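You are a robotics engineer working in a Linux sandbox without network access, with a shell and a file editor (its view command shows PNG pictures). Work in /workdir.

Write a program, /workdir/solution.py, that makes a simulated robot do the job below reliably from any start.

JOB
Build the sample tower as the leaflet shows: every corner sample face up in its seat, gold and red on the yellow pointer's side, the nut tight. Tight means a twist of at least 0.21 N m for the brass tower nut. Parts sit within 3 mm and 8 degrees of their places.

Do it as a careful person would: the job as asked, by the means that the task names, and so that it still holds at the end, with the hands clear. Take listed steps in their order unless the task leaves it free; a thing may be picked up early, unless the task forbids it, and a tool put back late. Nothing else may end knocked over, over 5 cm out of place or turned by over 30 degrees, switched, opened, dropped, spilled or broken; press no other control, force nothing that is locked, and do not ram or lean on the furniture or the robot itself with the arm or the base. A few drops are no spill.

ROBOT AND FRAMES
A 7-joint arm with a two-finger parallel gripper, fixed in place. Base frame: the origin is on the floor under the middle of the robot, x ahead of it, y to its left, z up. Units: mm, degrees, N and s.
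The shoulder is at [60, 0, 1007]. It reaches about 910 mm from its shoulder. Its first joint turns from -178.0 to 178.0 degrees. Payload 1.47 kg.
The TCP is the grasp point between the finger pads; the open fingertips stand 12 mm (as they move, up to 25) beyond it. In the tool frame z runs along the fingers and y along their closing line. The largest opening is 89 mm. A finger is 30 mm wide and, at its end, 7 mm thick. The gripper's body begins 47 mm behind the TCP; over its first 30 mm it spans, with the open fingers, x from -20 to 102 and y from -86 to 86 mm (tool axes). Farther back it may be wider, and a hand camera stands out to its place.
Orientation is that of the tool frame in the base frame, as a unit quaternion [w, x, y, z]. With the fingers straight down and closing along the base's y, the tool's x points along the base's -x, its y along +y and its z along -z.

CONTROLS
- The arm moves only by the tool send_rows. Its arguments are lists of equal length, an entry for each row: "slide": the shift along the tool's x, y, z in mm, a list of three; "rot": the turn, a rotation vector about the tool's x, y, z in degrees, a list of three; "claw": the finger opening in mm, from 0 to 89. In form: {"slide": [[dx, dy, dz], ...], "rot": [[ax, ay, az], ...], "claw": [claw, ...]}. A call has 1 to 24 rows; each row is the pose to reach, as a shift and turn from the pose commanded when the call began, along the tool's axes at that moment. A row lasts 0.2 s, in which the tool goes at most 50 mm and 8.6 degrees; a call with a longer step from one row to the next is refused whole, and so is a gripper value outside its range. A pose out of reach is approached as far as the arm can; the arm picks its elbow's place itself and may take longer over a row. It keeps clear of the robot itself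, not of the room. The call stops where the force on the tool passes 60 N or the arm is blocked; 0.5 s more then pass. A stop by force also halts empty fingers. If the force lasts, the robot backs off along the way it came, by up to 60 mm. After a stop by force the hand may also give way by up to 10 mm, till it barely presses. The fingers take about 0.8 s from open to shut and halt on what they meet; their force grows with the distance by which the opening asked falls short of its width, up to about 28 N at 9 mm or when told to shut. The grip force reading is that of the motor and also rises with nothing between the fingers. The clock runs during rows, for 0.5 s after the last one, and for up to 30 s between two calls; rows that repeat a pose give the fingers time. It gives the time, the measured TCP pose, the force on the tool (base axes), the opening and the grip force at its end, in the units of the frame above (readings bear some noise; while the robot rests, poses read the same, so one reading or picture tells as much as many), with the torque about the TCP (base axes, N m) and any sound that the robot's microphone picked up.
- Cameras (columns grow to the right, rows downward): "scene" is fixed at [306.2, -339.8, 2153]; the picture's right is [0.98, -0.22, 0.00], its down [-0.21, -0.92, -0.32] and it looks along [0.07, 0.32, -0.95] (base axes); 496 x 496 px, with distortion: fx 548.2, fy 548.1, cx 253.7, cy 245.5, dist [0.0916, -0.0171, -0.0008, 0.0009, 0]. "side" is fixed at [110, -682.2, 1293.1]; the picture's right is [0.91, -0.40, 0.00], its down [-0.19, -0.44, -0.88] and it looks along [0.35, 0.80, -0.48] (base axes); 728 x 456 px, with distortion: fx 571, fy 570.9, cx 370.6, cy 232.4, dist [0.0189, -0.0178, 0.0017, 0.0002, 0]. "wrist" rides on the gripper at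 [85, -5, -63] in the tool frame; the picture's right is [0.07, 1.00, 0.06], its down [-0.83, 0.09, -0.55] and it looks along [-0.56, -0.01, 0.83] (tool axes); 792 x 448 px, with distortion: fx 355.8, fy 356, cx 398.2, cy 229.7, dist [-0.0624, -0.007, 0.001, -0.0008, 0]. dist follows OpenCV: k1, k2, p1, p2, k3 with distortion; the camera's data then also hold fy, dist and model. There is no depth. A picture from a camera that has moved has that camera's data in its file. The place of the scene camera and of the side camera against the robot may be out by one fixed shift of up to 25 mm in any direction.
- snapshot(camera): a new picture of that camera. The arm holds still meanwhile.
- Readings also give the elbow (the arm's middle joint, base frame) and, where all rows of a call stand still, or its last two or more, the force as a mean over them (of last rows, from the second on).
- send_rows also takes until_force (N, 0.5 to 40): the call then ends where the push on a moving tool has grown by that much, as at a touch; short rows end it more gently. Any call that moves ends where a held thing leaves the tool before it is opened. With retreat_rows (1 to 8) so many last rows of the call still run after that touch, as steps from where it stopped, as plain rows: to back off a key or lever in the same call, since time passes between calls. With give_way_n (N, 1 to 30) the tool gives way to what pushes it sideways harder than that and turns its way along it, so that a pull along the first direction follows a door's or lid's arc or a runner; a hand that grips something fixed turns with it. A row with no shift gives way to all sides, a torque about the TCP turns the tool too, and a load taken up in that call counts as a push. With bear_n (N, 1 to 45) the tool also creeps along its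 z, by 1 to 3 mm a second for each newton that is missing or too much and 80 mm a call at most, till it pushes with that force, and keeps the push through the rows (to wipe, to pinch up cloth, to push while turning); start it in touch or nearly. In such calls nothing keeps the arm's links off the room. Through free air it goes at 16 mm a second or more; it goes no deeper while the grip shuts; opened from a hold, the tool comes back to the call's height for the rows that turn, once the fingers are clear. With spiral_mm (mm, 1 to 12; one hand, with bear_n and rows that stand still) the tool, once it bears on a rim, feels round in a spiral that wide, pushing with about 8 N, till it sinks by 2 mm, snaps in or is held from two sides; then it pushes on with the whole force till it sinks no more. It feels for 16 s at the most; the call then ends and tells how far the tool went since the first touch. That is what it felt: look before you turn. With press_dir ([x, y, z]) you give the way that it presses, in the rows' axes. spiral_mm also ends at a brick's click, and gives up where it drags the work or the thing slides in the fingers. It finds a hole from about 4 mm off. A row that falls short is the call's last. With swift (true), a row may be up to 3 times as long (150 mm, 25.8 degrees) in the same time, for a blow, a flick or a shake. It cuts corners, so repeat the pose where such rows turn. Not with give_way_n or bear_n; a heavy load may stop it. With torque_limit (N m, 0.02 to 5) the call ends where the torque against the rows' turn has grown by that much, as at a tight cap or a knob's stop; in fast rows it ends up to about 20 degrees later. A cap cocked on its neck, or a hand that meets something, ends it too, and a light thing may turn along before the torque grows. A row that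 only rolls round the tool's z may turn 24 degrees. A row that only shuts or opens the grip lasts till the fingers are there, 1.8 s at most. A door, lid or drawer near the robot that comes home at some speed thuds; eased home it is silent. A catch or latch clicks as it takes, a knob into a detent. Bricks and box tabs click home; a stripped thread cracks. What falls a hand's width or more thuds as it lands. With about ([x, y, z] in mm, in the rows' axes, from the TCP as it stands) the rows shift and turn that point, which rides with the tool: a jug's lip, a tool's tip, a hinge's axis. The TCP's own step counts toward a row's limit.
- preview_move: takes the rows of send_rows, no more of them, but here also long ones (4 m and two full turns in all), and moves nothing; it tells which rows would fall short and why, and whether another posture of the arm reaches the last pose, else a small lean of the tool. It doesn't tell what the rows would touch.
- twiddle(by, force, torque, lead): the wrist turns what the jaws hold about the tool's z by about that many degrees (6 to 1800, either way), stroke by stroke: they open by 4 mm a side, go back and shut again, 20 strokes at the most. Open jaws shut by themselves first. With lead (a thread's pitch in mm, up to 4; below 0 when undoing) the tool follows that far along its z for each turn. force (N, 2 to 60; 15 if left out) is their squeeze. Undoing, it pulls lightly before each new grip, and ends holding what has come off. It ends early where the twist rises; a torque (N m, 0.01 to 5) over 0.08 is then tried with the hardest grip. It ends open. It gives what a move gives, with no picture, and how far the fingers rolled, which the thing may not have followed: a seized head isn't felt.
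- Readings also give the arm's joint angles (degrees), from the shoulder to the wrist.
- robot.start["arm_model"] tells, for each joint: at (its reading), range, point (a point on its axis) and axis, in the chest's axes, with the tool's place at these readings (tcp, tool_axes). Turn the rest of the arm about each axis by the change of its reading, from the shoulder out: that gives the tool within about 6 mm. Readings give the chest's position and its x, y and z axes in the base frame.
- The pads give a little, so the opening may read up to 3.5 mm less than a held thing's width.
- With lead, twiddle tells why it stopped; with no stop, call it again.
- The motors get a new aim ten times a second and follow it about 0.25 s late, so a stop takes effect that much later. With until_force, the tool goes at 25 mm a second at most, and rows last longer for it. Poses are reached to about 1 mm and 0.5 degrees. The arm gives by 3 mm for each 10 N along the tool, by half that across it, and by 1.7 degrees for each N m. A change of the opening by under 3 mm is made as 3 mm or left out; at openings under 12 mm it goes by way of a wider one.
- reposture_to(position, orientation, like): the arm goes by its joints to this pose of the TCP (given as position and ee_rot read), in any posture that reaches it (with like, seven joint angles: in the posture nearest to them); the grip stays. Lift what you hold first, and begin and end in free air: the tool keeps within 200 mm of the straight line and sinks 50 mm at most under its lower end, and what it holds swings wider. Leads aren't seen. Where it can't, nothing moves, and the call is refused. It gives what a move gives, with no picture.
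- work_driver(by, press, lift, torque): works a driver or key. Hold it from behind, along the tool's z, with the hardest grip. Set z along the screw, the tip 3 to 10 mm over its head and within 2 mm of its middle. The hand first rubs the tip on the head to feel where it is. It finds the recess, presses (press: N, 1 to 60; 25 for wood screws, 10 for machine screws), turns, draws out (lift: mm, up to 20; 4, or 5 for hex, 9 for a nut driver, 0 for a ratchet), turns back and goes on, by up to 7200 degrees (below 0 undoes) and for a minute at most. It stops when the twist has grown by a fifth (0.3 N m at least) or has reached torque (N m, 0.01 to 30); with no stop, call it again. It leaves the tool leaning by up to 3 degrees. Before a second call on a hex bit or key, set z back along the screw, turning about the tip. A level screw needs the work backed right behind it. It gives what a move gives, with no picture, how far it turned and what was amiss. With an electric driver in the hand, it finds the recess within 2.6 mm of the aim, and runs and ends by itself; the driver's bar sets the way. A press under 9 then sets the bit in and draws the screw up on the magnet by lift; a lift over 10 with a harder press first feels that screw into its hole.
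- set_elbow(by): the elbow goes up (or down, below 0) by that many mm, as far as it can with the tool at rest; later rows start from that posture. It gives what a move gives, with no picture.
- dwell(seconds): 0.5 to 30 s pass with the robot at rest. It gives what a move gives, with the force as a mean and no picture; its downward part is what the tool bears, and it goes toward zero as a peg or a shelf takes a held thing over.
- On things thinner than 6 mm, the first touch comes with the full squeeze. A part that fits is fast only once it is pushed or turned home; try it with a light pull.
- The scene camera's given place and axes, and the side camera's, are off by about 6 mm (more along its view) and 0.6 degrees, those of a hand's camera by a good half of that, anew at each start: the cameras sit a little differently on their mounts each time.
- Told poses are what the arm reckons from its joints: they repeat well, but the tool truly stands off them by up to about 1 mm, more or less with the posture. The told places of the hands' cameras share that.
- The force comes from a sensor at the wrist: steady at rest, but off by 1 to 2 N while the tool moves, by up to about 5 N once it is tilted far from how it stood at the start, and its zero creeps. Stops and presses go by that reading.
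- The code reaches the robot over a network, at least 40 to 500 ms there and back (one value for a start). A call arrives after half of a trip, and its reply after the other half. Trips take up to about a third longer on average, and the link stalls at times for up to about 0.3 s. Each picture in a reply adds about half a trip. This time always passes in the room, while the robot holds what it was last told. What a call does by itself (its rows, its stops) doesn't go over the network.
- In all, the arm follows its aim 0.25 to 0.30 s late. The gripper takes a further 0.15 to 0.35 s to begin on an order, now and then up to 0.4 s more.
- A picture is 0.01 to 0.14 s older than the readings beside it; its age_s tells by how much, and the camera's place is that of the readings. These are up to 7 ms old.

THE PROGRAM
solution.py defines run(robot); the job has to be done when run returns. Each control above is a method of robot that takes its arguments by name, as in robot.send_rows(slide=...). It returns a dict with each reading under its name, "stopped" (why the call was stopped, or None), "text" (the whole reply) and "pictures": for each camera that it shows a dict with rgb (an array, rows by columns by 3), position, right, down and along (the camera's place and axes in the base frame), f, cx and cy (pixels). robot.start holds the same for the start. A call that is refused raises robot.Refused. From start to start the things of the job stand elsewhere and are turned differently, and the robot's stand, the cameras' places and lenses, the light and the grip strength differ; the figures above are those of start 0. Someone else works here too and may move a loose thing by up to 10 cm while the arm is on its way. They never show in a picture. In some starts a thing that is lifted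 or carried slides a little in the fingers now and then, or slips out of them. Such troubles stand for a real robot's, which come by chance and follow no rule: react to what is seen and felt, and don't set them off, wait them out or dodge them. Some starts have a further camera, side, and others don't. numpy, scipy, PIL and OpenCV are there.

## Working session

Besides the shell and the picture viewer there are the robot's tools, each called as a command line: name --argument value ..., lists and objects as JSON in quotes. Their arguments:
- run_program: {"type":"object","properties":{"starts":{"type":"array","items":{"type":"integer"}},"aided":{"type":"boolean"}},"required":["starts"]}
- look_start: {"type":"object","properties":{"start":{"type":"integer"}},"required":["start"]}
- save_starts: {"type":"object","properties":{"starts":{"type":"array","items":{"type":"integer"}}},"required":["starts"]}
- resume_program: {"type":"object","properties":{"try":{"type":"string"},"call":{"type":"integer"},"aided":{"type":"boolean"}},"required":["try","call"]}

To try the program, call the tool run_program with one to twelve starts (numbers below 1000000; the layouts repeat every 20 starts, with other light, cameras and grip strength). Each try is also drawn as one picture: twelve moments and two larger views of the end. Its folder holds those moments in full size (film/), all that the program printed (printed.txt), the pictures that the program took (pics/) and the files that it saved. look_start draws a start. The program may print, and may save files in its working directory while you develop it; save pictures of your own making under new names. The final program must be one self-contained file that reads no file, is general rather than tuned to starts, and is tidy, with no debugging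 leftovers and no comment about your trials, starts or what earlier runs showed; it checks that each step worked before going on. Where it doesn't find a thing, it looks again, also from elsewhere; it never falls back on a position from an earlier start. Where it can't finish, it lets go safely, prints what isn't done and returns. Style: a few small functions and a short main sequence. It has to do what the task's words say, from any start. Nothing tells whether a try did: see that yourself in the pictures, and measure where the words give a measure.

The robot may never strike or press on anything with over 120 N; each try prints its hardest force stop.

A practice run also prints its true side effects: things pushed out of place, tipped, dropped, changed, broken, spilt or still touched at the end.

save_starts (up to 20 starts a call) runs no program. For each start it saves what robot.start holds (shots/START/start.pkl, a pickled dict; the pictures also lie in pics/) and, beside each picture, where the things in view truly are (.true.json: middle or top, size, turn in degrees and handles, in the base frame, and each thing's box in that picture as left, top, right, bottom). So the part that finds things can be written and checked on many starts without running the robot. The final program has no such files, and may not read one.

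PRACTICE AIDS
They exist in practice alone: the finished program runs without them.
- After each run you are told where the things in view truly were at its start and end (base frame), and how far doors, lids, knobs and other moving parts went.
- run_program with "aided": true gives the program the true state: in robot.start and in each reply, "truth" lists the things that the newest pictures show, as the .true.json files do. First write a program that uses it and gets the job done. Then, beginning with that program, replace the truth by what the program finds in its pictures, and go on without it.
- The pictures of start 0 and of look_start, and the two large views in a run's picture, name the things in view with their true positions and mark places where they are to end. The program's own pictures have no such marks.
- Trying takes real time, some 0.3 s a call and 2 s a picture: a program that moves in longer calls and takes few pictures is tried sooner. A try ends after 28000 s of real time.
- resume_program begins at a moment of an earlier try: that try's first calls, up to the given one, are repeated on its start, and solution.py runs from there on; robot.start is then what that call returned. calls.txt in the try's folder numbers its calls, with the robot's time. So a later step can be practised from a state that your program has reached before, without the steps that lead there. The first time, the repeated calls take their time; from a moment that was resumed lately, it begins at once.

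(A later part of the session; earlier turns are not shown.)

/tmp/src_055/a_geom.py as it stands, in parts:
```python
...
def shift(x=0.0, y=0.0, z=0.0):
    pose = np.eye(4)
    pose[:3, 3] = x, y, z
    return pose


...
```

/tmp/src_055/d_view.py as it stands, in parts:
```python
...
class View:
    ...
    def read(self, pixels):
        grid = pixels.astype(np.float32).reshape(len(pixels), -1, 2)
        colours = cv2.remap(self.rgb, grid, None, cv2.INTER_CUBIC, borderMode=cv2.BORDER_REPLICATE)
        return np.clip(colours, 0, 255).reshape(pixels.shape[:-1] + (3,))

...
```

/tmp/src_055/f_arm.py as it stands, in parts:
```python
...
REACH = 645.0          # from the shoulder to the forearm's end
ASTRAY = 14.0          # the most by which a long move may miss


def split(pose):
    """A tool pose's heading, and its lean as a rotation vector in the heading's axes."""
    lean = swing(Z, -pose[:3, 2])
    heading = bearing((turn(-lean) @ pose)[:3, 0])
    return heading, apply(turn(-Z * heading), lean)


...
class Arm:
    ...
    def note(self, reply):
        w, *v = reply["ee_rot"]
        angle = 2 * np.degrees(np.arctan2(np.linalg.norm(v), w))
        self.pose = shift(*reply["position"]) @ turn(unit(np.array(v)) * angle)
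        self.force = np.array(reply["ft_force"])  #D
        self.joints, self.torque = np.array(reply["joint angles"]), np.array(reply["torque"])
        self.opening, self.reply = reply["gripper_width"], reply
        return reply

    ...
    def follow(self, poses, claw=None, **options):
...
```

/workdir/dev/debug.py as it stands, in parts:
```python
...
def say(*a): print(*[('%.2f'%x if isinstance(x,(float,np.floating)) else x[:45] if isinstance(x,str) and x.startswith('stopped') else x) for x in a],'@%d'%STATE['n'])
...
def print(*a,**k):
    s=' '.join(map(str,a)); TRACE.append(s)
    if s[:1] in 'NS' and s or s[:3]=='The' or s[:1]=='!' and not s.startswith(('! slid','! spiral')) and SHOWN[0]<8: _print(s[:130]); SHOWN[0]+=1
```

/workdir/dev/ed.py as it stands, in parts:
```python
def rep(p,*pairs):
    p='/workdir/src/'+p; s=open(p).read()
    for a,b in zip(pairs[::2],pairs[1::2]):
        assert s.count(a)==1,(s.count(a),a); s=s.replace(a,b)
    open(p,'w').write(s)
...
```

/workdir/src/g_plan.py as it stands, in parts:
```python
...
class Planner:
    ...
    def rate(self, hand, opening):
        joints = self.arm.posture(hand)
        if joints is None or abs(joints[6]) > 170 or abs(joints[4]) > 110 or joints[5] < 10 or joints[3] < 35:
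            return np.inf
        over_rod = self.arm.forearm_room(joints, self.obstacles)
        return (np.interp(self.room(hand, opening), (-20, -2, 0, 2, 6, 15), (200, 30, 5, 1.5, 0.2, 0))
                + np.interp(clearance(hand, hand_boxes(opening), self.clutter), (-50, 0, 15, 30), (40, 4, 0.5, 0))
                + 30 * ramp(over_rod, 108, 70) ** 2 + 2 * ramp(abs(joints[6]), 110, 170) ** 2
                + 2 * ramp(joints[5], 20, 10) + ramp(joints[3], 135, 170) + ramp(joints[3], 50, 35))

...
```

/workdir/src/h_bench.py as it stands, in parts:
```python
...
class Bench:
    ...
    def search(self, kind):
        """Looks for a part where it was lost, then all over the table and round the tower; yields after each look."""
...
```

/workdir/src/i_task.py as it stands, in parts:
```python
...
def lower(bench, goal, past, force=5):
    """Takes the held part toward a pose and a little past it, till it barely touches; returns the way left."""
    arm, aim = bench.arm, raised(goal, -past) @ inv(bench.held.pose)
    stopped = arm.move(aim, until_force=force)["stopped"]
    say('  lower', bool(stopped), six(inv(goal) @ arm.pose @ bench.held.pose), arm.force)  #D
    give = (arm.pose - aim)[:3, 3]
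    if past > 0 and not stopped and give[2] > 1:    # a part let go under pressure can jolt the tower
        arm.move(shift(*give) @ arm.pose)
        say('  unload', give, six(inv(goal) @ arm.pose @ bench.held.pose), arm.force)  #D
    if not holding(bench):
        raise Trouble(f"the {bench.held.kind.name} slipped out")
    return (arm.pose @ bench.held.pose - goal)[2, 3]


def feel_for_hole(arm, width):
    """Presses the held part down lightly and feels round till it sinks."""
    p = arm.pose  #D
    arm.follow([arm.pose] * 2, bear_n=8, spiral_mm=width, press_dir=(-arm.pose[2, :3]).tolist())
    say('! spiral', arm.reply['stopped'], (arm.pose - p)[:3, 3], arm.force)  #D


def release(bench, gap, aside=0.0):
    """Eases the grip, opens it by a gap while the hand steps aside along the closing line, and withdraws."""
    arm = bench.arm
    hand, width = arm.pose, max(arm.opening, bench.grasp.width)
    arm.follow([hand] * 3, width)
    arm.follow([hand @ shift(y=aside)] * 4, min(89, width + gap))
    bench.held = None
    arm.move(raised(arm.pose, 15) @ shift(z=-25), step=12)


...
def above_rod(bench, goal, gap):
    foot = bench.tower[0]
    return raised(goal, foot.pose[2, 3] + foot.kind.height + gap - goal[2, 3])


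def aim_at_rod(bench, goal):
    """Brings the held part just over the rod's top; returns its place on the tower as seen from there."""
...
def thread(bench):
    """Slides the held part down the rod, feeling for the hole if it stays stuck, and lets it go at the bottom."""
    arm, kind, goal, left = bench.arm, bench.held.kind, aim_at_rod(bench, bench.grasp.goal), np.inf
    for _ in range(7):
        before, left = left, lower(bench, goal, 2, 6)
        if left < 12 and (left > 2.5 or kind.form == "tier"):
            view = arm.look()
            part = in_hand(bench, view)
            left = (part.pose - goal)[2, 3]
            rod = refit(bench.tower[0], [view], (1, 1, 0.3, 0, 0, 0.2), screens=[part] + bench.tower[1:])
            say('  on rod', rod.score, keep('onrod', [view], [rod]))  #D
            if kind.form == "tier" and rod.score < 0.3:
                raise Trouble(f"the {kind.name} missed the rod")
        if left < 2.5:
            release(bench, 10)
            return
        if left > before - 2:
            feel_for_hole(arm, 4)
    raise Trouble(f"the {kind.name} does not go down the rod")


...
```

```bash
cd /workdir && for n in 936 937 938 939 940 941 942 943 944 964 965 966 967 968 969 970 971 972; do grep -m1 "^$n " runs/055_start1101/texts.txt | cut -c1-520; done
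```

```text
936 send_rows {'claw': 7} | t: 2138.9 position: [377.4, 16.1, 915.9] ee_rot: [-0.002, 0.583, 0.813, 0.0] ft_force: [-0.5, -0.1, -0.1] torque: [0.03, -0.09, 0.0] gripper_width: 88.7 grasp_force: 0.1 joint angles: [34.8, -30.5, -30.3, 150.3, -17.4, 58.1, -91.2] elbow: [-15.1, -83.8, 1282.0] joints allow a turn about the tool's z of: [330.0, -120.0] chest position: [-0.1, 0.0, 1007.0] chest axes: [[1.0, 0.0, 0.0], [0.0, 1.0, 0.0], [0.0, 0.0, 1.0]]
937 reposture_to {} | t: 2140.6 position: [377.5, 16.0, 916.5] ee_rot: [-0.002, 0.583, 0.813, 0.0] ft_force: [-0.5, 0.1, 0.0] torque: [0.01, -0.09, -0.01] gripper_width: 88.7 grasp_force: 0.0 joint angles: [19.6, -27.5, -16.1, 150.6, -8.7, 56.5, -98.6] elbow: [-19.9, -44.0, 1290.1] chest position: [-0.1, 0.0, 1007.0] chest axes: [[1.0, 0.0, 0.0], [0.0, 1.0, 0.0], [0.0, 0.0, 1.0]]
938 reposture_to {} | t: 2142.0 position: [377.5, 15.9, 915.9] ee_rot: [-0.002, 0.583, 0.813, 0.0] ft_force: [-0.2, 0.0, 0.0] torque: [0.02, -0.05, -0.01] gripper_width: 88.7 grasp_force: 0.0 joint angles: [3.6, -26.4, -0.8, 150.8, -0.3, 55.8, -105.7] elbow: [-23.2, -5.9, 1292.9] chest position: [-0.1, 0.0, 1007.0] chest axes: [[1.0, 0.0, 0.0], [0.0, 1.0, 0.0], [0.0, 0.0, 1.0]]
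939 send_rows {'claw': 5} | t: 2143.9 position: [212.6, -17.3, 915.5] ee_rot: [0.001, 0.692, 0.722, -0.001] ft_force: [-0.2, -0.2, 0.1] torque: [0.05, -0.04, -0.01] gripper_width: 88.7 grasp_force: 0.0 joint angles: [-4.6, -76.3, -1.4, 173.3, -1.6, 82.9, -97.1] elbow: [-211.0, 20.0, 1127.1] out of reach, approached as far as the arm can: row 5 (row 5: the arm would meet the robot's body; short by 6.0 mm and 1.0 degrees) joints allow a turn about the tool's z of: [50.0, -50.0] chest position: [-0.1, 0.1, 1007.0] che
940 send_rows {'claw': 2, 'until_force': 10} | t: 2145.0 position: [212.8, -17.2, 915.9] ee_rot: [0.0, 0.691, 0.723, -0.003] ft_force: [-0.5, -0.1, -0.1] torque: [0.04, -0.08, 0.0] gripper_width: 88.7 grasp_force: 0.1 joint angles: [-4.5, -75.8, -1.4, 173.1, -1.6, 82.8, -97.2] elbow: [-209.9, 19.8, 1129.9] out of reach, approached as far as the arm can: row 1 (row 1: the arm would meet the robot's body; short by 7.0 mm and 0.0 degrees) joints allow a turn about the tool's z of: [50.0, -50.0] chest position: [-0.1, 
941 dwell {'seconds': 1.0} | t: 2146.8 position: [212.8, -17.2, 915.9] ee_rot: [0.0, 0.691, 0.723, -0.003] ft_force: [-0.5, -0.2, -0.1] mean force: [-0.56, -0.16, -0.07] torque: [0.06, -0.1, 0.0] gripper_width: 88.7 grasp_force: 0.1 joint angles: [-4.5, -75.8, -1.4, 173.1, -1.6, 82.8, -97.2] elbow: [-209.9, 19.8, 1129.9] chest position: [-0.1, 0.0, 1007.0] chest axes: [[1.0, 0.0, 0.0], [0.0, 1.0, 0.0], [0.0, 0.0, 1.0]]
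942 send_rows {'claw': 3} | t: 2148.3 position: [212.8, -17.2, 915.9] ee_rot: [0.0, 0.691, 0.723, -0.003] ft_force: [-0.6, -0.2, -0.1] mean force: [-0.58, -0.16, -0.07] torque: [0.05, -0.1, -0.01] gripper_width: 88.7 grasp_force: 0.1 joint angles: [-4.5, -75.8, -1.4, 173.1, -1.6, 82.8, -97.2] elbow: [-209.9, 19.8, 1129.9] joints allow a turn about the tool's z of: [50.0, -50.0] chest position: [-0.1, 0.0, 1007.0] chest axes: [[1.0, 0.0, 0.0], [0.0, 1.0, 0.0], [0.0, 0.0, 1.0]]
943 send_rows {'claw': 16} | t: 2152.8 position: [526.1, -52.9, 1086.2] ee_rot: [0.013, 0.964, -0.053, 0.26] ft_force: [-0.2, 0.1, -1.3] torque: [-0.04, -0.15, -0.02] gripper_width: 88.7 grasp_force: 0.1 joint angles: [-36.0, -26.5, 25.3, 131.6, 19.2, 43.5, -14.4] elbow: [1.8, 70.0, 1290.1] joints allow a turn about the tool's z of: [220.0, -220.0] chest position: [0.0, 0.0, 1007.0] chest axes: [[1.0, 0.0, 0.0], [0.0, 1.0, 0.0], [0.0, 0.0, 1.0]]
944 send_rows {'claw': 13} | t: 2156.5 position: [551.5, 178.8, 1004.1] ee_rot: [-0.014, 0.811, 0.585, 0.017] ft_force: [-0.6, 0.0, 0.0] torque: [0.03, -0.11, -0.01] gripper_width: 88.7 grasp_force: 0.0 joint angles: [-14.9, 9.7, 36.8, 101.5, -4.0, 69.3, -48.7] elbow: [156.0, 7.0, 1289.2] joints allow a turn about the tool's z of: [220.0, -130.0] chest position: [-0.1, 0.0, 1007.0] chest axes: [[1.0, 0.0, 0.0], [0.0, 1.0, 0.0], [0.0, 0.0, 1.0]]
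964 reposture_to {} | t: 2190.6 position: [213.7, -26.3, 917.4] ee_rot: [-0.002, 0.843, 0.538, -0.002] ft_force: [-0.7, -0.1, -0.3] torque: [0.03, -0.13, -0.01] gripper_width: 88.7 grasp_force: 0.1 joint angles: [-9.5, -74.8, -0.3, 172.6, -0.2, 82.4, -74.6] elbow: [-205.0, 44.0, 1135.0] chest position: [-0.1, 0.0, 1007.0] chest axes: [[1.0, 0.0, 0.0], [0.0, 1.0, 0.0], [0.0, 0.0, 1.0]]
965 send_rows {'claw': 4} | t: 2192.7 position: [207.8, -19.5, 915.1] ee_rot: [0.002, 0.731, 0.682, 0.0] ft_force: [-0.7, -0.1, -0.1] torque: [0.03, -0.13, -0.01] gripper_width: 88.7 grasp_force: 0.1 joint angles: [-16.1, -78.8, 7.4, 173.8, 7.2, 84.8, -101.2] elbow: [-204.8, 83.0, 1115.2] out of reach, approached as far as the arm can: row 4 (row 4: the arm would meet the robot's body; short by 3.0 mm and 6.0 degrees) joints allow a turn about the tool's z of: [10.0, 0.0] chest position: [-0.1, 0.0, 1007.0] chest a
966 send_rows {'claw': 2, 'until_force': 10} | t: 2193.7 position: [207.9, -19.5, 915.3] ee_rot: [0.002, 0.732, 0.681, 0.0] ft_force: [-0.7, -0.1, -0.1] torque: [0.04, -0.11, -0.01] gripper_width: 88.7 grasp_force: 0.1 joint angles: [-16.1, -78.7, 7.4, 173.7, 7.3, 84.7, -101.2] elbow: [-204.2, 84.0, 1115.1] out of reach, approached as far as the arm can: row 1 (row 1: the arm would meet the robot's body; short by 2.0 mm and 6.0 degrees) joints allow a turn about the tool's z of: [10.0, 0.0] chest position: [-0.1, 0
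967 dwell {'seconds': 1.0} | t: 2195.6 position: [207.9, -19.5, 915.3] ee_rot: [0.002, 0.732, 0.681, 0.0] ft_force: [-0.6, -0.2, 0.0] mean force: [-0.66, -0.21, -0.13] torque: [0.05, -0.11, 0.0] gripper_width: 88.7 grasp_force: 0.1 joint angles: [-16.1, -78.7, 7.4, 173.7, 7.3, 84.7, -101.2] elbow: [-204.2, 84.0, 1115.1] chest position: [-0.1, 0.0, 1007.0] chest axes: [[1.0, 0.0, 0.0], [0.0, 1.0, 0.0], [0.0, 0.0, 1.0]]
968 send_rows {'claw': 3} | t: 2197.1 position: [207.9, -19.5, 915.3] ee_rot: [0.002, 0.732, 0.681, 0.0] ft_force: [-0.7, -0.2, 0.0] mean force: [-0.66, -0.21, -0.1] torque: [0.06, -0.12, 0.0] gripper_width: 88.7 grasp_force: 0.0 joint angles: [-16.1, -78.7, 7.4, 173.7, 7.3, 84.7, -101.2] elbow: [-204.2, 84.0, 1115.1] joints allow a turn about the tool's z of: [10.0, 0.0] chest position: [-0.1, 0.0, 1007.0] chest axes: [[1.0, 0.0, 0.0], [0.0, 1.0, 0.0], [0.0, 0.0, 1.0]]
969 send_rows {'claw': 2} | t: 2198.2 position: [207.9, -19.5, 915.3] ee_rot: [0.002, 0.732, 0.681, 0.0] ft_force: [-0.7, -0.2, -0.1] torque: [0.04, -0.12, 0.0] gripper_width: 88.7 grasp_force: 0.1 joint angles: [-16.1, -78.7, 7.4, 173.7, 7.3, 84.7, -101.2] elbow: [-204.0, 83.1, 1114.9] out of reach, approached as far as the arm can: row 1 (row 1: the arm would meet the robot's body; short by 11.0 mm and 0.0 degrees) joints allow a turn about the tool's z of: [10.0, 0.0] chest position: [-0.1, 0.0, 1007.0] chest ax
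970 dwell {'seconds': 1.0} | t: 2200.1 position: [207.9, -19.5, 915.3] ee_rot: [0.002, 0.732, 0.681, 0.0] ft_force: [-0.7, -0.2, -0.1] mean force: [-0.65, -0.2, -0.1] torque: [0.05, -0.12, 0.0] gripper_width: 88.7 grasp_force: 0.0 joint angles: [-16.1, -78.7, 7.4, 173.7, 7.3, 84.7, -101.2] elbow: [-204.1, 84.0, 1114.7] chest position: [-0.1, 0.0, 1007.0] chest axes: [[1.0, 0.0, 0.0], [0.0, 1.0, 0.0], [0.0, 0.0, 1.0]]
971 send_rows {'claw': 3} | t: 2201.6 position: [207.9, -19.5, 915.3] ee_rot: [0.002, 0.732, 0.681, 0.0] ft_force: [-0.7, -0.1, -0.1] mean force: [-0.64, -0.2, -0.08] torque: [0.04, -0.12, -0.01] gripper_width: 88.7 grasp_force: 0.0 joint angles: [-16.1, -78.7, 7.4, 173.7, 7.3, 84.7, -101.2] elbow: [-204.1, 84.0, 1114.7] joints allow a turn about the tool's z of: [10.0, 0.0] chest position: [-0.1, 0.0, 1007.0] chest axes: [[1.0, 0.0, 0.0], [0.0, 1.0, 0.0], [0.0, 0.0, 1.0]]
972 send_rows {'claw': 2} | t: 2202.8 position: [207.9, -19.5, 915.3] ee_rot: [0.002, 0.732, 0.681, 0.0] ft_force: [-0.6, -0.2, 0.0] torque: [0.05, -0.11, 0.0] gripper_width: 88.7 grasp_force: 0.1 joint angles: [-16.1, -78.7, 7.4, 173.7, 7.3, 84.7, -101.2] elbow: [-204.0, 83.0, 1114.9] out of reach, approached as far as the arm can: row 1 (row 1: the arm would meet the robot's body; short by 11.0 mm and 0.0 degrees) joints allow a turn about the tool's z of: [10.0, 0.0] chest position: [-0.1, 0.0, 1007.0] chest axe
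```

```bash
cd /workdir && cat > dev/t44.py <<'EOF'
import glob,re,numpy as np
for r in sorted(glob.glob('runs/04[45]_*')+glob.glob('runs/055_*')):
    try: T=open(r+'/texts.txt').read().split('\n')
    except: continue
    J=[(int(l.split()[0]),eval(re.search(r'joint angles: (\[.*?\])',l).group(1))) for l in T if 'joint angles' in l and l.split()[0].isdigit()]
    print(r,[(n,round(j[1]),round(j[3])) for n,j in J if j[3]>160][:14], sum("robot's body" in l for l in T))
EOF
python3 dev/t44.py
```

```text
runs/044_start800 [(42, -28, 161), (142, -22, 165), (143, -20, 166), (145, -12, 167), (146, -11, 167), (147, -21, 166)] 0
runs/044_start801 [(35, -29, 162), (143, -50, 169), (144, -46, 172), (146, -41, 162), (147, -40, 162), (148, -38, 162), (149, -38, 163), (150, -34, 165), (152, -25, 169), (153, -25, 170), (155, -14, 171), (156, -14, 170), (157, -24, 169), (171, -37, 162)] 0
runs/044_start803 [(103, -7, 161), (104, -7, 160), (318, -29, 166), (319, -26, 168)] 0
runs/044_start804 [] 0
runs/044_start805 [] 0
runs/044_start808 [(179, -23, 163), (180, -21, 164), (182, -23, 166), (258, -21, 161), (259, -18, 161), (261, -20, 160), (264, -18, 161), (265, -17, 161)] 0
runs/044_start812 [(135, -30, 161), (140, -6, 161), (141, -6, 161), (142, -16, 160)] 0
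runs/044_start813 [] 0
runs/044_start815 [] 0
runs/044_start816 [(177, -18, 163)] 0
runs/044_start817 [(519, -37, 163), (521, -38, 163), (522, -36, 163), (523, -36, 163), (576, -34, 164), (578, -37, 164)] 0
runs/044_start818 [(44, -34, 165), (88, -40, 161), (89, -38, 163), (114, -40, 160), (115, -38, 163), (121, -33, 160), (146, -39, 161), (147, -38, 163), (151, -42, 165), (152, -39, 166), (154, -35, 165), (156, -29, 170), (157, -28, 171), (159, -17, 172)] 0
runs/055_start1101 [(44, -28, 161), (179, -37, 165), (181, -45, 166), (182, -43, 168), (184, -25, 169), (185, -24, 169), (187, -14, 170), (188, -14, 170), (189, -24, 169), (202, -43, 162), (203, -42, 164), (254, -44, 162), (255, -42, 164), (282, -44, 162)] 8
runs/055_start1102 [] 0
runs/055_start1103 [(112, -32, 161), (126, -7, 160), (127, -7, 160)] 0
runs/055_start1104 [] 0
runs/055_start1105 [] 0
runs/055_start1108 [(177, -21, 162), (178, -19, 162), (180, -21, 163)] 0
runs/055_start1110 [] 0
runs/055_start1112 [(126, -29, 160), (134, -6, 161), (135, -6, 161), (311, -27, 166), (313, -23, 161), (314, -20, 161), (315, -18, 161), (412, -21, 162)] 0
runs/055_start1113 [(465, -27, 160), (549, -13, 162), (551, -23, 162), (552, -20, 163), (554, -36, 165), (555, -33, 165), (556, -32, 165), (557, -39, 168), (559, -37, 165), (690, -14, 161), (695, -21, 162), (696, -19, 163), (701, -32, 163), (774, -36, 166)] 0
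runs/055_start1115 [] 0
runs/055_start1117 [] 0
runs/055_start1118 [(30, -41, 166), (31, -39, 166), (32, -42, 169), (127, -42, 161), (128, -41, 163), (130, -43, 164), (131, -42, 165), (133, -40, 165), (135, -31, 170), (136, -29, 171), (138, -18, 172), (139, -17, 172), (140, -28, 170), (185, -27, 167)] 0
```

```bash
cd /workdir && grep -E '@2(5[0-9]|6[0-4])$' runs/055_start1113/trace.txt | cut -c1-200; echo; cat dev/t41.py; python3 dev/t41.py | cut -c1-170 | tail -90
```

```text
  inhand [ 0.  -0.3  0.7  0.  -0.  -0. ] 0.83 25.20 #90 @251
  rod [-1.1  1.   0.2] 0.70 #91 @251
  lower False [ 0.3  0.2 -0.2  0.   0.2  0.2] [ 0.5  0.7 -0.3] @252
  lower True [  1.    0.5 118.4   0.    0.1   0.3] [ 0.6  0.3 -0.3] @253
  lower True [ 1.5 -0.3 48.7 -0.1 -0.3 -0.3] [ 4.1  0.  -1.6] @254
  lower True [ 1.1  0.2 43.2  0.1 -0.4 -0.2] [ 4.2 -0.3 -0.7] @255
  lower True [ 1.1  0.  38.8  0.2 -0.3 -0.2] [ 3.8 -0.2 -0.9] @256
  lower True [ 0.8  0.3 35.4  0.2 -0.2 -0.1] [ 3.7 -0.1 -0.3] @257
  lower True [ 0.8  0.4 33.2  0.3 -0.3 -0.1] [ 3.2 -0.3  0.1] @258
  lower True [ 0.7  0.5 32.2  0.4 -0.2 -0.1] [ 4.   0.  -0.9] @259
! spiral None [ -2.    1.9 -32.5] [-10.8  -8.8  11.2] @260
! 617.10 sleeve : the sleeve does not go down the rod [471. 255. 827.] 23.50 @260
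  route [   0    0    0    0    0 -165 -165 -165 -165 -165 -165 -165 -165] 170.47 5 @261
  lower True [ 0.5 -0.1 -0.3 -0.1 -0.3  0. ] [-0.3  0.5  0.5] @264

import glob,re,sys
exec(open('dev/common.py').read())
kit=make_kit(1.0)
H={}; h=FOOT_TOP
for i,n in enumerate(STEPS):
    if kit[n].form!='sample': H[i]=h; h+=kit[n].height
print(H,kit['foot'].height,ROD_SHOULDER)
rows=[]
for f in sorted(glob.glob('runs/0[234]*/trace.txt')):
    L=open(f).read().split('\n'); name=None; cnt=0
    for i,l in enumerate(L):
        m=re.match(r'(?:! weak )?([a-z ]+) at \[',l)
        if m:
            name=m.group(1)
            if 'tier' in name: cnt={'l':1,'m':2,'s':3}[name[0]]
        if l.startswith('! spiral'):
            a=re.search(r'\[([^\]]*)\]',L[i-1]); 
            if not L[i-1].startswith('  lower'): print(f,name,L[i-3:i+2]); continue
            left=float(a.group(1).split()[2])
            idx=[k for k,n in enumerate(STEPS) if n==name]; idx=idx[min(cnt,len(idx)-1)]
            rows.append((round(H[idx]+left),round(left),name,f[5:17],l[9:100]))
rows.sort()
print(len(rows),[r[0] for r in rows])
for r in rows:
    if r[0]>178 or r[1]<30: print(*r)
{0: 16.7, 1: np.float64(39.5), 6: np.float64(62.3), 7: np.float64(85.1), 12: np.float64(107.89999999999999), 13: np.float64(130.7), 18: np.float64(153.5), 19: np.float64(
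runs/022_start7/trace.txt sleeve ['  lower True [-0.5 -0.5  4.5 -0.2  0.  -0.1] [0.9 1.1 0.2] @61', '! slid sleeve [-2.2 -0.1 -2.7 -0.  -6.4 -0. ] 0.85 22.40 #24 @62', ' 
runs/044_start801/trace.txt sleeve ['  lower True [-0.8  0.7  8.9 -0.1  0.   0.2] [ 1.   3.3 -0.8] @71', '  inhand [-0.   0.   0.3 -0.   0.  -0. ] 0.66 24.80 #24 @72', ' 
111 [32, 37, 50, 55, 59, 61, 66, 66, 74, 80, 84, 86, 93, 103, 107, 110, 126, 133, 143, 146, 152, 155, 175, 175, 175, 176, 176, 176, 176, 176, 176, 176, 176, 176, 176, 176
32 15 sleeve 039_start414 stopped in row 2: it sank and bears again, or [ -1.4  -0.4 -14.7] [-0.3 -0.1 -0.4] @75
37 20 sleeve 029_start216 None [  0.6  -0.6 -20.2] [-5.3 -8.4  9.5] @64
66 26 large tier 022_start10/ stopped in row 2: it sank and bears again, or [ -3.3   0.8 -25.3] [ 0.7  2.4 -0.2] @88
66 27 large tier 040_start511 stopped in row 2: it sank and bears again, or [ -1.3  -1.  -26.3] [-0.8  0.6  0.5] @101
84 22 sleeve 029_start216 stopped in row 2: it sank and bears again, or [ -0.7   0.  -21.5] [ 0.  -0.4  0.5] @253
86 24 sleeve 039_start403 None [ -4.    2.  -24.7] [ 0.2 -0.5  7.8] @318
107 22 medium tier 029_start217 None [  0.3   0.4 -20.9] [-7.7 -1.7  9.3] @239
178 24 header 043_start706 stopped in row 2: it sank and bears again, or [ -0.3  -0.3 -24.7] [ 0.2 -0.1  0.5] @545
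178 25 header 022_start2/t stopped in row 2: it sank and bears again, or [ -0.5  -0.1 -25.4] [0.9 0.1 0.8] @899
178 25 header 036_start309 stopped in row 2: it sank and bears again, or [ -1.1  -0.4 -25.2] [ 0.2 -0.3  0.9] @567
179 26 header 022_start12/ stopped in row 2: it sank and bears again, or [  0.   -0.3 -25. ] [-0.6 -0.1  1.2] @515
179 48 small tier 022_start19/ None [ -1.3   0.2 -48.5] [-0.5  1.   8. ] @396
179 48 small tier 044_start815 stopped in row 2: it sank and bears again, or [ -0.8  -0.6 -46.9] [1.1 1.8 0.1] @415
179 71 sleeve 036_start315 stopped in row 2: it sank and bears again, or [  0.3   1.9 -70.7] [-0.7 -0.7  1.3] @389
179 94 medium tier 036_start309 None [ -0.2   0.4 -80.5] [-4.9 -0.6  0.8] @236
179 94 medium tier 043_start715 None [ -0.8   0.5 -80. ] [-2.  -0.4  0.2] @259
179 117 sleeve 044_start815 None [ -2.    2.5 -80.4] [-0.9  0.  -0.5] @223
179 140 large tier 039_start400 None [  0.   -0.1 -79.5] [ 0.5 -0.2 -1.2] @90
179 140 large tier 044_start815 None [  0.   -0.1 -78.5] [-2.7 -2.9 -0.1] @95
179 162 sleeve 039_start400 None [  0.7  -0.6 -79.5] [ 0.1 -0.2 -0.4] @61
179 162 sleeve 041_start600 None [  0.1   0.1 -79.9] [-0.4  0.4  0.2] @63
180 49 small tier 022_start10/ stopped in row 2: it sank and bears again, or [ -1.2   1.  -48.5] [-0.1 -0.9  0.1] @437
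180 49 small tier 039_start408 stopped in row 2: it sank and bears again, or [ -1.1   0.2 -47.9] [ 1.9  2.9 -0.7] @420
180 49 small tier 041_start617 stopped in row 2: it sank and bears again, or [ -1.1   0.5 -48.1] [ 1.2 -1.5  0.2] @446
180 72 sleeve 040_start510 stopped in row 2: it sank and bears again, or [ -0.1  -0.7 -72. ] [-0.1  0.3  0.8] @437
180 118 sleeve 044_start813 None [  0.7  -3.2 -80.2] [-0.1  0.2 -0.1] @207
180 140 large tier 043_start714 None [  0.   -0.3 -80.5] [-0.2 -0.5 -0.5] @111
180 163 sleeve 029_start200 None [  0.1  -0.2 -79.5] [-1.5 -2.1  1.1] @75
180 163 sleeve 043_start715 None [ -0.1   1.  -79.9] [-0.1  0.5  0.2] @59
180 163 sleeve 044_start815 None [ -1.8   1.7 -80.4] [-1.6 -0.1  0. ] @68
181 50 small tier 022_start8/t stopped in row 2: it sank and bears again, or [ -1.6   0.7 -50.3] [ 0.5 -0.2  1.5] @379
181 73 sleeve 022_start8/t stopped in row 2: it sank and bears again, or [ -0.9   0.6 -73.2] [ 0.5 -0.4  1.7] @353
181 73 sleeve 036_start310 stopped in row 2: it sank and bears again, or [ -1.2   0.8 -72.7] [ 0.3  0.1 -0.1] @364
181 73 sleeve 039_start408 stopped in row 2: it sank and bears again, or [ -0.3   0.  -72.5] [0.3 1.  0.4] @394
181 73 sleeve 041_start617 stopped in row 2: it sank and bears again, or [ -1.7  -0.4 -72.1] [0.3 0.8 0.3] @417
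181 96 medium tier 022_start8/t None [ -0.8  -0.3 -80.3] [ 0.1 -0.2  0.1] @230
181 96 medium tier 040_start519 None [ -0.4   0.  -80.2] [-0.5  0.2 -1.2] @241
181 118 sleeve 036_start306 None [ -0.5  -0.8 -79.7] [-0.1  0.  -0.1] @209
181 119 sleeve 022_start10/ None [ -0.2   0.2 -79.6] [-0.1 -0.4 -0.6] @212
181 119 sleeve 022_start6/t None [  0.1   0.3 -80. ] [-1.8 -1.1  0. ] @209
181 119 sleeve 039_start413 None [ -0.3   0.  -79.6] [-0.6  0.1 -0.1] @252
181 142 large tier 036_start306 None [ -1.2   0.9 -80.8] [-1.8  1.  -2. ] @85
182 75 sleeve 041_start608 stopped in row 2: it sank and bears again, or [ -1.7   2.4 -74.6] [-0.3 -0.3  1.7] @423
182 119 sleeve 041_start613 None [ -0.1  -0.4 -80.5] [-0.2 -0.2 -0.2] @211
182 120 sleeve 029_start208 None [ -0.1  -0.1 -79.6] [ 0.4  0.1 -0.4] @271
182 120 sleeve 036_start317 None [ -1.3   0.2 -78.8] [-0.3 -0.9 -1.3] @236
182 120 sleeve 040_start510 None [ -2.1   0.3 -81.5] [ 0.3 -0.1 -0.9] @261
182 120 sleeve 043_start702 None [ -0.9   0.2 -79.5] [3.8 0.7 0.2] @255
183 166 sleeve 039_start413 None [  0.6  -1.6 -80.6] [-0.5  0.1  0.1] @71
183 166 sleeve 044_start813 None [  0.   -0.2 -79.3] [-0.1 -0.1  0. ] @62
184 144 large tier 029_start208 None [  0.1  -0.2 -79.6] [-2.5  0.4 -2.9] @88
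185 123 sleeve 040_start502 None [  0.2  -0.2 -80.1] [ 0.  -0.3  0.3] @261
185 168 sleeve 022_start10/ None [ -1.2   0.6 -80.1] [0.5 2.2 0.4] @64
185 168 sleeve 029_start208 None [ -0.9  -0.5 -80.3] [ 1.9 -3.   0.3] @64
186 146 large tier 036_start302 None [ -0.1  -0.2 -80. ] [-1.9 -0.1 -1.7] @121
186 169 sleeve 043_start712 None [ -0.5   0.5 -80. ] [-0.3  0.2  0.2] @76
186 170 sleeve 040_start512 None [ -0.3   0.8 -80.2] [-0.1  0.3  0.2] @67
186 170 sleeve 044_start808 None [  0.4   3.6 -80. ] [ 0.   0.  -0.2] @63
187 148 large tier 039_start402 None [ -0.3  -0.7 -79.8] [ 0.4 -0.6 -1.7] @108
187 170 sleeve 039_start402 None [ -0.5  -0.1 -80.6] [ 0.2 -0.4  0.5] @62
188 8 nut 041_start600 None [-0.2  0.2 -0.1] [ 0.6 -0.1  8.6] @544
189 9 nut 022_start19/ None [ 0.6 -0.2 -2.1] [-2.1 -3.5 10.4] @538
189 9 nut 022_start3/t None [ 3.2 -0.4 -0.1] [-0.4  3.5  6.6] @514
189 9 nut 022_start9/t None [ 2.3 -3.3 -1.9] [3.  4.5 5.3] @562
189 9 nut 044_start804 None [-2.7  0.9  0.7] [8.9 1.1 6.7] @710
190 10 nut 022_start12/ None [ 1.4 -3.5 -1.2] [0.3 4.  4.9] @538
```

```bash
cd /workdir && cat > /tmp/e4.py <<'EOF'
import sys; sys.path.insert(0,'dev')
from ed import *
rep('f_arm.py',
'''        self.force = np.array(reply["ft_force"])  #D
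        self.joints, self.torque = np.array(reply["joint angles"]), np.array(reply["torque"])
''','''        self.joints, self.force, self.torque = (np.array(reply[key]) for key in ("joint angles", "ft_force", "torque"))
''')
rep('g_plan.py',
'''        if joints is None or abs(joints[6]) > 170 or abs(joints[4]) > 110 or joints[5] < 10 or joints[3] < 35:
''','''        if joints is None or any(abs(joints[[4, 6]]) > (110, 170)) or any(joints[[1, 3, 5]] < (-55, 35, 10)):
''')
rep('i_task.py',
'''    # a part let go under pressure can jolt the tower''','''    # rows count from the aim, so this takes the pressure off''',
'''    """Eases the grip, opens it by a gap while the hand steps aside along the closing line, and withdraws."""''',
'''    """Opens the grip by a gap and withdraws; a hand that is to step aside meanwhile eases its grip first."""''',
'''    arm.follow([hand] * 3, width)
''','''    if aside:
        arm.follow([hand] * 3, width)
''',
'''    """Slides the held part down the rod, feeling for the hole if it stays stuck, and lets it go at the bottom."""
    arm, kind, goal, left = bench.arm, bench.held.kind, aim_at_rod(bench, bench.grasp.goal), np.inf
    for _ in range(7):
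        before, left = left, lower(bench, goal, 2, 6)
''','''    """Slides the held part down the rod and lets it go at the bottom.

    If it stays stuck at the rod's top, the hand feels for the hole; farther down it yields to the rod.
    """
    arm, kind, goal, left = bench.arm, bench.held.kind, aim_at_rod(bench, bench.grasp.goal), np.inf
    unloaded, entered = arm.force, (above_rod(bench, goal, -16) - goal)[2, 3]
    for attempt in range(8):
        before, left = left, lower(bench, goal, 2, 6 + attempt * (left < entered))
''',
'''        if left > before - 2:
            feel_for_hole(arm, 4)
''','''        if left < entered:
            offset = (arm.pose @ bench.held.pose - goal)[:3, 3] + GIVE * (arm.force - unloaded)
            say('! yield', kind.name, left, offset[:2])  #D
            goal = shift(*offset[:2]) @ goal
        elif left > before - 2 and attempt < 5:
            feel_for_hole(arm, 4)
''')
rep('f_arm.py','''ASTRAY = 14.0          # the most by which a long move may miss
''','''ASTRAY = 14.0          # the most by which a long move may miss
GIVE = 0.25            # mm by which the hand gives for each newton
''')
EOF
python3 /tmp/e4.py; grep -n "until_force=force" src/i_task.py; python3 - <<'EOF'
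import glob,re
m=[]
for r in sorted(glob.glob('/workdir/runs/04[0-4]_*')+glob.glob('/workdir/runs/055_*')):
    try: T=open(r+'/texts.txt').read()
    except: continue
    m.append((min(eval(j)[1] for j in re.findall(r'joint angles: (\[.*?\])',T)),r[-12:]))
print(sorted(m)[:12])
EOF
grep -n "#90 \|#89 \|#88 \|#87 \|#86 " runs/055_start1113/trace.txt | cut -c1-150
```

```text
55:    stopped = arm.move(aim, until_force=force)["stopped"]
[(-78.8, '55_start1101'), (-67.6, '043_start718'), (-64.2, '044_start801'), (-59.8, '041_start614'), (-53.9, '041_start617'), (-52.9, '040_start507'), (-51.8, '040_start519'), (-51.7, '55_start1110'), (-50.9, '040_start517'), (-50.4, '041_start618'), (-49.4, '041_start619'), (-48.5, '041_start601')]
111:  CHECK [-0.7  0.  -1.1 -0.8  0.4 -1.2] 0.85 0.50 #86 @236
112: inspect [182.4 602.8 751.5] 14 / 14 #88 @243
115:  pre [-0.4  0.2  0.2  0.  -0.   0. ] 0.95 room 14.85 #89 @246
118:  inhand [ 0.  -0.3  0.7  0.  -0.  -0. ] 0.83 25.20 #90 @251
```

```bash
cd /workdir && sed -i 's/until_force=force)\["stopped"\]/until_force=float(force))["stopped"]/' src/i_task.py; python3 - <<'EOF'
import glob,re
for r in ('043_start718','044_start801','041_start614','041_start617'):
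    for l in open(f'/workdir/runs/{r}/texts.txt'):
        m=re.search(r'joint angles: (\[.*?\])',l)
        if m and eval(m.group(1))[1]<-52: print(r,l[:95],m.group(1))
EOF
python3 dev/resume.py 055_start1113 87 1 && dev/build.sh dev/extra.py; sed -n '234,240p' runs/055_start1113/calls.txt
```

```text
043_start718 723 twiddle {'by': 1800, 'force': 8, 'torque': 0.07, 'lead': 1.392917133519859} | t: 1626.1 pos [-71.2, -67.6, 67.3, 125.9, 59.3, 93.3, 158.8]
043_start718 724 twiddle {'by': 1800, 'force': 8, 'torque': 0.07, 'lead': 1.392917133519859} | t: 1688.8 pos [-66.9, -58.9, 69.0, 127.0, 53.5, 85.6, 41.7]
043_start718 725 twiddle {'by': 1800, 'force': 8, 'torque': 0.07, 'lead': 0.7929171335198589} | t: 1701.2 po [-66.5, -58.2, 69.0, 127.1, 53.0, 85.0, 41.6]
043_start718 726 send_rows {'claw': 1} | t: 1702.3 position: [431.6, 166.3, 967.5] ee_rot: [-0.004, 0.867, - [-66.3, -57.5, 67.3, 125.6, 51.5, 86.5, 42.2]
043_start718 728 send_rows {'claw': 1} | t: 1703.8 position: [432.2, 166.1, 958.6] ee_rot: [-0.001, 0.867, - [-67.0, -57.1, 68.8, 125.8, 51.8, 86.0, 42.1]
043_start718 729 send_rows {'claw': 1} | t: 1704.8 position: [431.5, 167.3, 950.4] ee_rot: [0.001, 0.867, -0 [-66.6, -57.6, 69.7, 126.7, 52.4, 84.9, 42.2]
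043_start718 730 send_rows {'claw': 4} | t: 1706.4 position: [431.8, 167.0, 950.3] ee_rot: [0.001, 0.867, -0 [-67.1, -58.3, 69.6, 126.7, 53.0, 85.6, 41.6]
043_start718 731 send_rows {'claw': 14, 'bear_n': np.float64(5.290165982762478), 'torque_limit': 0.3} | t: 1 [-67.9, -60.0, 69.4, 126.5, 54.2, 86.9, 53.4]
043_start718 732 send_rows {'claw': 3} | t: 1713.2 position: [431.8, 167.0, 950.3] ee_rot: [0.0, 0.81, -0.58 [-67.9, -59.8, 69.4, 126.5, 54.1, 86.8, 52.9]
043_start718 733 send_rows {'claw': 1} | t: 1714.2 position: [431.7, 166.8, 965.0] ee_rot: [0.0, 0.81, -0.58 [-67.7, -59.1, 67.7, 125.1, 52.6, 88.2, 53.4]
043_start718 735 send_rows {'claw': 1} | t: 1715.7 position: [432.0, 166.9, 958.7] ee_rot: [0.0, 0.81, -0.58 [-67.7, -59.2, 68.5, 125.7, 53.1, 87.5, 53.3]
043_start718 736 send_rows {'claw': 1} | t: 1716.7 position: [430.6, 166.6, 950.7] ee_rot: [0.0, 0.81, -0.58 [-67.3, -59.5, 69.2, 126.8, 53.7, 86.5, 53.2]
043_start718 737 send_rows {'claw': 4} | t: 1718.3 position: [432.0, 166.7, 950.0] ee_rot: [-0.001, 0.809, - [-67.8, -59.0, 69.5, 126.5, 53.8, 86.6, 53.0]
043_start718 738 send_rows {'claw': 10, 'bear_n': np.float64(5.526081798823454), 'torque_limit': 0.329999999 [-68.1, -59.5, 69.4, 126.4, 54.1, 86.9, 57.0]
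043_start718 739 send_rows {'claw': 3} | t: 1722.4 position: [432.0, 166.7, 949.9] ee_rot: [-0.001, 0.791, - [-68.0, -59.4, 69.5, 126.4, 54.0, 86.8, 56.5]
043_start718 740 send_rows {'claw': 1} | t: 1723.4 position: [432.3, 166.8, 965.5] ee_rot: [-0.001, 0.791, - [-67.9, -58.6, 67.8, 124.9, 52.5, 88.3, 57.0]
043_start718 742 send_rows {'claw': 1} | t: 1725.7 position: [432.4, 166.3, 978.1] ee_rot: [-0.002, 0.79, -0 [-67.9, -57.9, 66.5, 123.5, 51.2, 89.5, 57.5]
043_start718 981 send_rows {'claw': 11} | t: 2291.1 position: [212.9, -172.1, 900.4] ee_rot: [-0.004, -0.637 [-77.8, -54.2, 29.3, 165.4, 25.0, 67.0, 31.0]
043_start718 1147 send_rows {'claw': 11} | t: 2683.0 position: [214.2, -171.2, 898.7] ee_rot: [-0.003, -0.63 [-78.0, -54.3, 30.0, 165.6, 25.8, 66.9, 30.6]
043_start718 1148 send_rows {'claw': 2, 'until_force': 10} | t: 2684.8 position: [214.3, -171.2, 878.6] ee_r [-77.9, -52.3, 31.9, 168.0, 28.2, 62.7, 29.8]
043_start718 1150 send_rows {'claw': 1} | t: 2686.2 position: [214.3, -171.2, 878.8] ee_rot: [0.001, -0.638, [-77.9, -52.4, 31.9, 168.0, 28.2, 62.7, 29.8]
043_start718 1184 send_rows {'claw': 7} | t: 2764.1 position: [148.6, 189.7, 868.2] ee_rot: [0.0, 0.118, 0.9 [59.9, -52.8, 5.8, 173.9, 5.6, 58.5, -106.0]
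044_start801 627 twiddle {'by': 1800, 'force': 8, 'torque': 0.07, 'lead': 0.2910439138047877} | t: 1269.3 po [-68.4, -62.9, 67.8, 126.9, 55.6, 89.3, 162.1]
044_start801 628 twiddle {'by': 1800, 'force': 8, 'torque': 0.07, 'lead': 0.1} | t: 1328.8 position: [429.3, [-67.9, -63.0, 68.0, 127.1, 55.4, 88.5, 38.4]
044_start801 629 twiddle {'by': 1800, 'force': 8, 'torque': 0.07, 'lead': 0.1} | t: 1340.8 position: [429.3, [-67.6, -62.2, 68.1, 127.2, 54.8, 87.8, 40.5]
044_start801 630 send_rows {'claw': 1} | t: 1342.1 position: [429.2, 163.8, 968.7] ee_rot: [0.002, 0.864, -0 [-67.6, -61.3, 66.5, 125.6, 53.2, 89.2, 41.0]
044_start801 632 send_rows {'claw': 1} | t: 1343.2 position: [429.6, 164.1, 963.0] ee_rot: [-0.002, 0.865, - [-68.1, -60.7, 67.3, 125.8, 53.6, 89.1, 40.7]
044_start801 633 send_rows {'claw': 1} | t: 1344.0 position: [430.0, 163.3, 955.4] ee_rot: [0.0, 0.865, -0.5 [-68.9, -61.4, 68.2, 126.2, 54.6, 89.2, 40.0]
044_start801 634 send_rows {'claw': 4} | t: 1345.8 position: [429.7, 164.0, 955.0] ee_rot: [0.0, 0.864, -0.5 [-68.3, -61.8, 68.1, 126.5, 54.8, 88.8, 40.3]
044_start801 635 send_rows {'claw': 14, 'bear_n': np.float64(5.6234063448966864), 'torque_limit': 0.3} | t:  [-69.4, -64.2, 67.8, 126.2, 56.1, 90.6, 56.9]
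044_start801 636 send_rows {'claw': 3} | t: 1353.1 position: [429.7, 164.0, 954.9] ee_rot: [0.002, 0.777, -0 [-69.4, -64.2, 67.8, 126.2, 56.1, 90.6, 56.9]
044_start801 637 send_rows {'claw': 1} | t: 1353.8 position: [429.5, 163.7, 969.7] ee_rot: [0.002, 0.777, -0 [-69.4, -63.2, 66.2, 124.7, 54.5, 91.9, 57.4]
044_start801 639 send_rows {'claw': 1} | t: 1355.0 position: [429.5, 163.4, 963.4] ee_rot: [-0.001, 0.777, - [-69.3, -63.2, 66.8, 125.6, 55.3, 91.2, 57.1]
044_start801 640 send_rows {'claw': 1} | t: 1355.7 position: [430.0, 163.7, 955.1] ee_rot: [0.001, 0.777, -0 [-69.6, -63.1, 68.0, 126.0, 55.7, 90.6, 57.0]
044_start801 641 send_rows {'claw': 4} | t: 1357.6 position: [429.6, 163.5, 955.4] ee_rot: [-0.001, 0.777, - [-69.2, -63.4, 67.7, 126.4, 55.9, 90.2, 57.0]
044_start801 642 send_rows {'claw': 10, 'bear_n': np.float64(5.906231009292596), 'torque_limit': 0.329999999 [-69.3, -63.7, 67.7, 126.4, 56.1, 90.5, 60.0]
044_start801 643 send_rows {'claw': 3} | t: 1361.1 position: [429.6, 163.5, 955.4] ee_rot: [-0.001, 0.762, - [-69.3, -63.6, 67.7, 126.4, 56.0, 90.4, 59.6]
044_start801 644 send_rows {'claw': 1} | t: 1361.9 position: [429.4, 163.6, 970.9] ee_rot: [-0.002, 0.762, - [-69.2, -62.7, 66.0, 124.8, 54.4, 91.7, 60.1]
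044_start801 646 send_rows {'claw': 1} | t: 1363.8 position: [430.3, 163.2, 982.0] ee_rot: [-0.001, 0.762, - [-69.5, -61.9, 65.0, 123.4, 53.2, 92.7, 60.5]
041_start614 612 twiddle {'by': 1800, 'force': 8, 'torque': 0.07, 'lead': 1.5} | t: 1267.8 position: [427.2, [-73.8, -59.8, 65.5, 134.0, 52.5, 84.6, 163.4]
041_start617 2 send_rows {'claw': 1} | t: 1.1 position: [391.4, -15.6, 1064.3] ee_rot: [0.0, 0.0, 1.0, 0.0]  [72.8, -53.9, -46.7, 124.8, -36.3, 96.7, -144.2]
7 ['sleeve', 'medium tier'] 14
234 540.1 s send_rows
235 541.7 s send_rows
236 542.0 s snapshot
237 548.9 s send_rows
238 550.9 s send_rows
239 552.9 s send_rows
240 553.2 s snapshot
```

```bash
cd /workdir; python3 - <<'EOF'
import glob,re,numpy as np
out=[]
for r in sorted(glob.glob('/workdir/runs/0[345]*_*')):
    try: T=open(r+'/texts.txt').read().split('\n')
    except: continue
    best=None
    for l in T:
        m=re.search(r'elbow: (\[.*?\])',l)
        if m:
            e=np.array(eval(m.group(1))); s=np.array([60,0,1007.]); P=np.linspace(s,e,20); d=np.hypot(*(P[:,:2]-(-110,186)).T).min()
            if best is None or d<best[0]: best=(round(d),r[14:],l[:22],e, 'blocked' in l)
    out.append(best)
for o in sorted([o for o in out if o],key=lambda o:o[0])[:16]: print(*o)
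EOF
```

```text
84 042_start618 7 send_rows {'claw': 1 [ -34.1  148.9 1247. ] False
86 041_start618 314 send_rows {'claw': [ -29.1  158.  1242.9] False
94 036_start303 473 send_rows {'claw': [ -37.1  126.9 1258. ] False
99 043_start718 990 reposture_to {} |  [ -16.9  152.2 1251. ] False
108 041_start614 541 send_rows {'claw': [-115.1   77.9 1235.1] False
109 036_start309 406 send_rows {'claw': [ -46.    98.  1266.9] False
110 036_start319 69 send_rows {'claw':  [ -22.1  274.9 1086.9] False
110 039_start416 474 send_rows {'claw': [ -40.  101. 1269.] False
111 055_start1101 768 send_rows {'claw': [ -44.    97.1 1269.1] False
113 036_start317 437 reposture_to {} |  [ -32.   104.8 1269.8] False
114 044_start801 647 reposture_to {} |  [   4.1  184.9 1232.8] False
115 036_start307 450 send_rows {'claw': [ -27.1  106.8 1270.9] False
118 039_start414 574 send_rows {'claw': [ -85.   71. 1257.] False
119 036_start302 600 send_rows {'claw': [ -52.    82.  1269.9] False
119 039_start401 178 send_rows {'claw': [ -83.1   69.9 1259. ] False
119 044_start817 521 send_rows {'claw': [ -57.    79.  1269.2] False
```

resume_program --try "055_start1113" --call 236

```text
start 1113: the program ran to its end; ended at 618 s after 33 calls; force stops 0; side effects: none; picture: runs/056_start1113/film.png
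truly, at the start (base frame, mm): tower foot middle [465.0, 246.0, 828.0], turned -75.0 degrees; black sleeve middle [182.0, 603.0, 752.0], turned 145.0 degrees; large tier middle [455.0, 606.0, 752.0], turned 113.0 degrees; large gold corner sample middle [498.0, 107.0, 749.0], turned -52.0 degrees; large red corner sample middle [651.0, 108.0, 749.0], turned -179.0 degrees; large blue corner sample middle [576.0, 107.0, 749.0], turned -20.0 degrees; large white corner sample middle [405.0, 70.0, 749.0], turned 111.0 degrees; black sleeve middle [200.0, 553.0, 752.0], turned -4.0 degrees; medium tier middle [316.0, 393.0, 752.0], turned -151.0 degrees; medium gold corner sample middle [433.0, -72.0, 749.0], turned -90.0 degrees; medium red corner sample middle [664.0, -6.0, 749.0], turned -73.0 degrees; medium blue corner sample middle [512.0, -12.0, 749.0], turned -36.0 degrees; medium white corner sample middle [593.0, -47.0, 749.0], turned -75.0 degrees; black sleeve middle [231.0, 515.0, 752.0], turned -161.0 degrees; small tier middle [481.0, 428.0, 752.0], turned -90.0 degrees; small gold corner sample middle [381.0, -135.0, 748.0], turned -50.0 degrees
truly, at the end (base frame, mm): tower foot middle [465.0, 246.0, 828.0], turned -75.0 degrees; black sleeve middle [182.0, 603.0, 752.0], turned 145.0 degrees; large tier middle [478.0, 250.0, 783.0], turned 105.0 degrees; large gold corner sample middle [424.0, 281.0, 786.0], turned -75.0 degrees; large red corner sample middle [447.0, 196.0, 786.0], turned 15.0 degrees; large blue corner sample middle [534.0, 219.0, 786.0], turned 105.0 degrees; large white corner sample middle [509.0, 305.0, 786.0], turned -166.0 degrees; black sleeve middle [479.0, 250.0, 807.0], turned -51.0 degrees; medium tier middle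 [316.0, 393.0, 752.0], turned -151.0 degrees; medium gold corner sample middle [433.0, -72.0, 749.0], turned -90.0 degrees; medium red corner sample middle [664.0, -6.0, 749.0], turned -73.0 degrees; medium blue corner sample middle [512.0, -12.0, 749.0], turned -36.0 degrees; medium white corner sample middle [593.0, -47.0, 749.0], turned -75.0 degrees; black sleeve middle [479.0, 250.0, 760.0], turned 173.0 degrees; small tier middle [481.0, 428.0, 752.0], turned -90.0 degrees; small gold corner sample middle [381.0, -135.0, 748.0], turned -50.0 degrees
The end 8 False
wall 62 cpu 3
```

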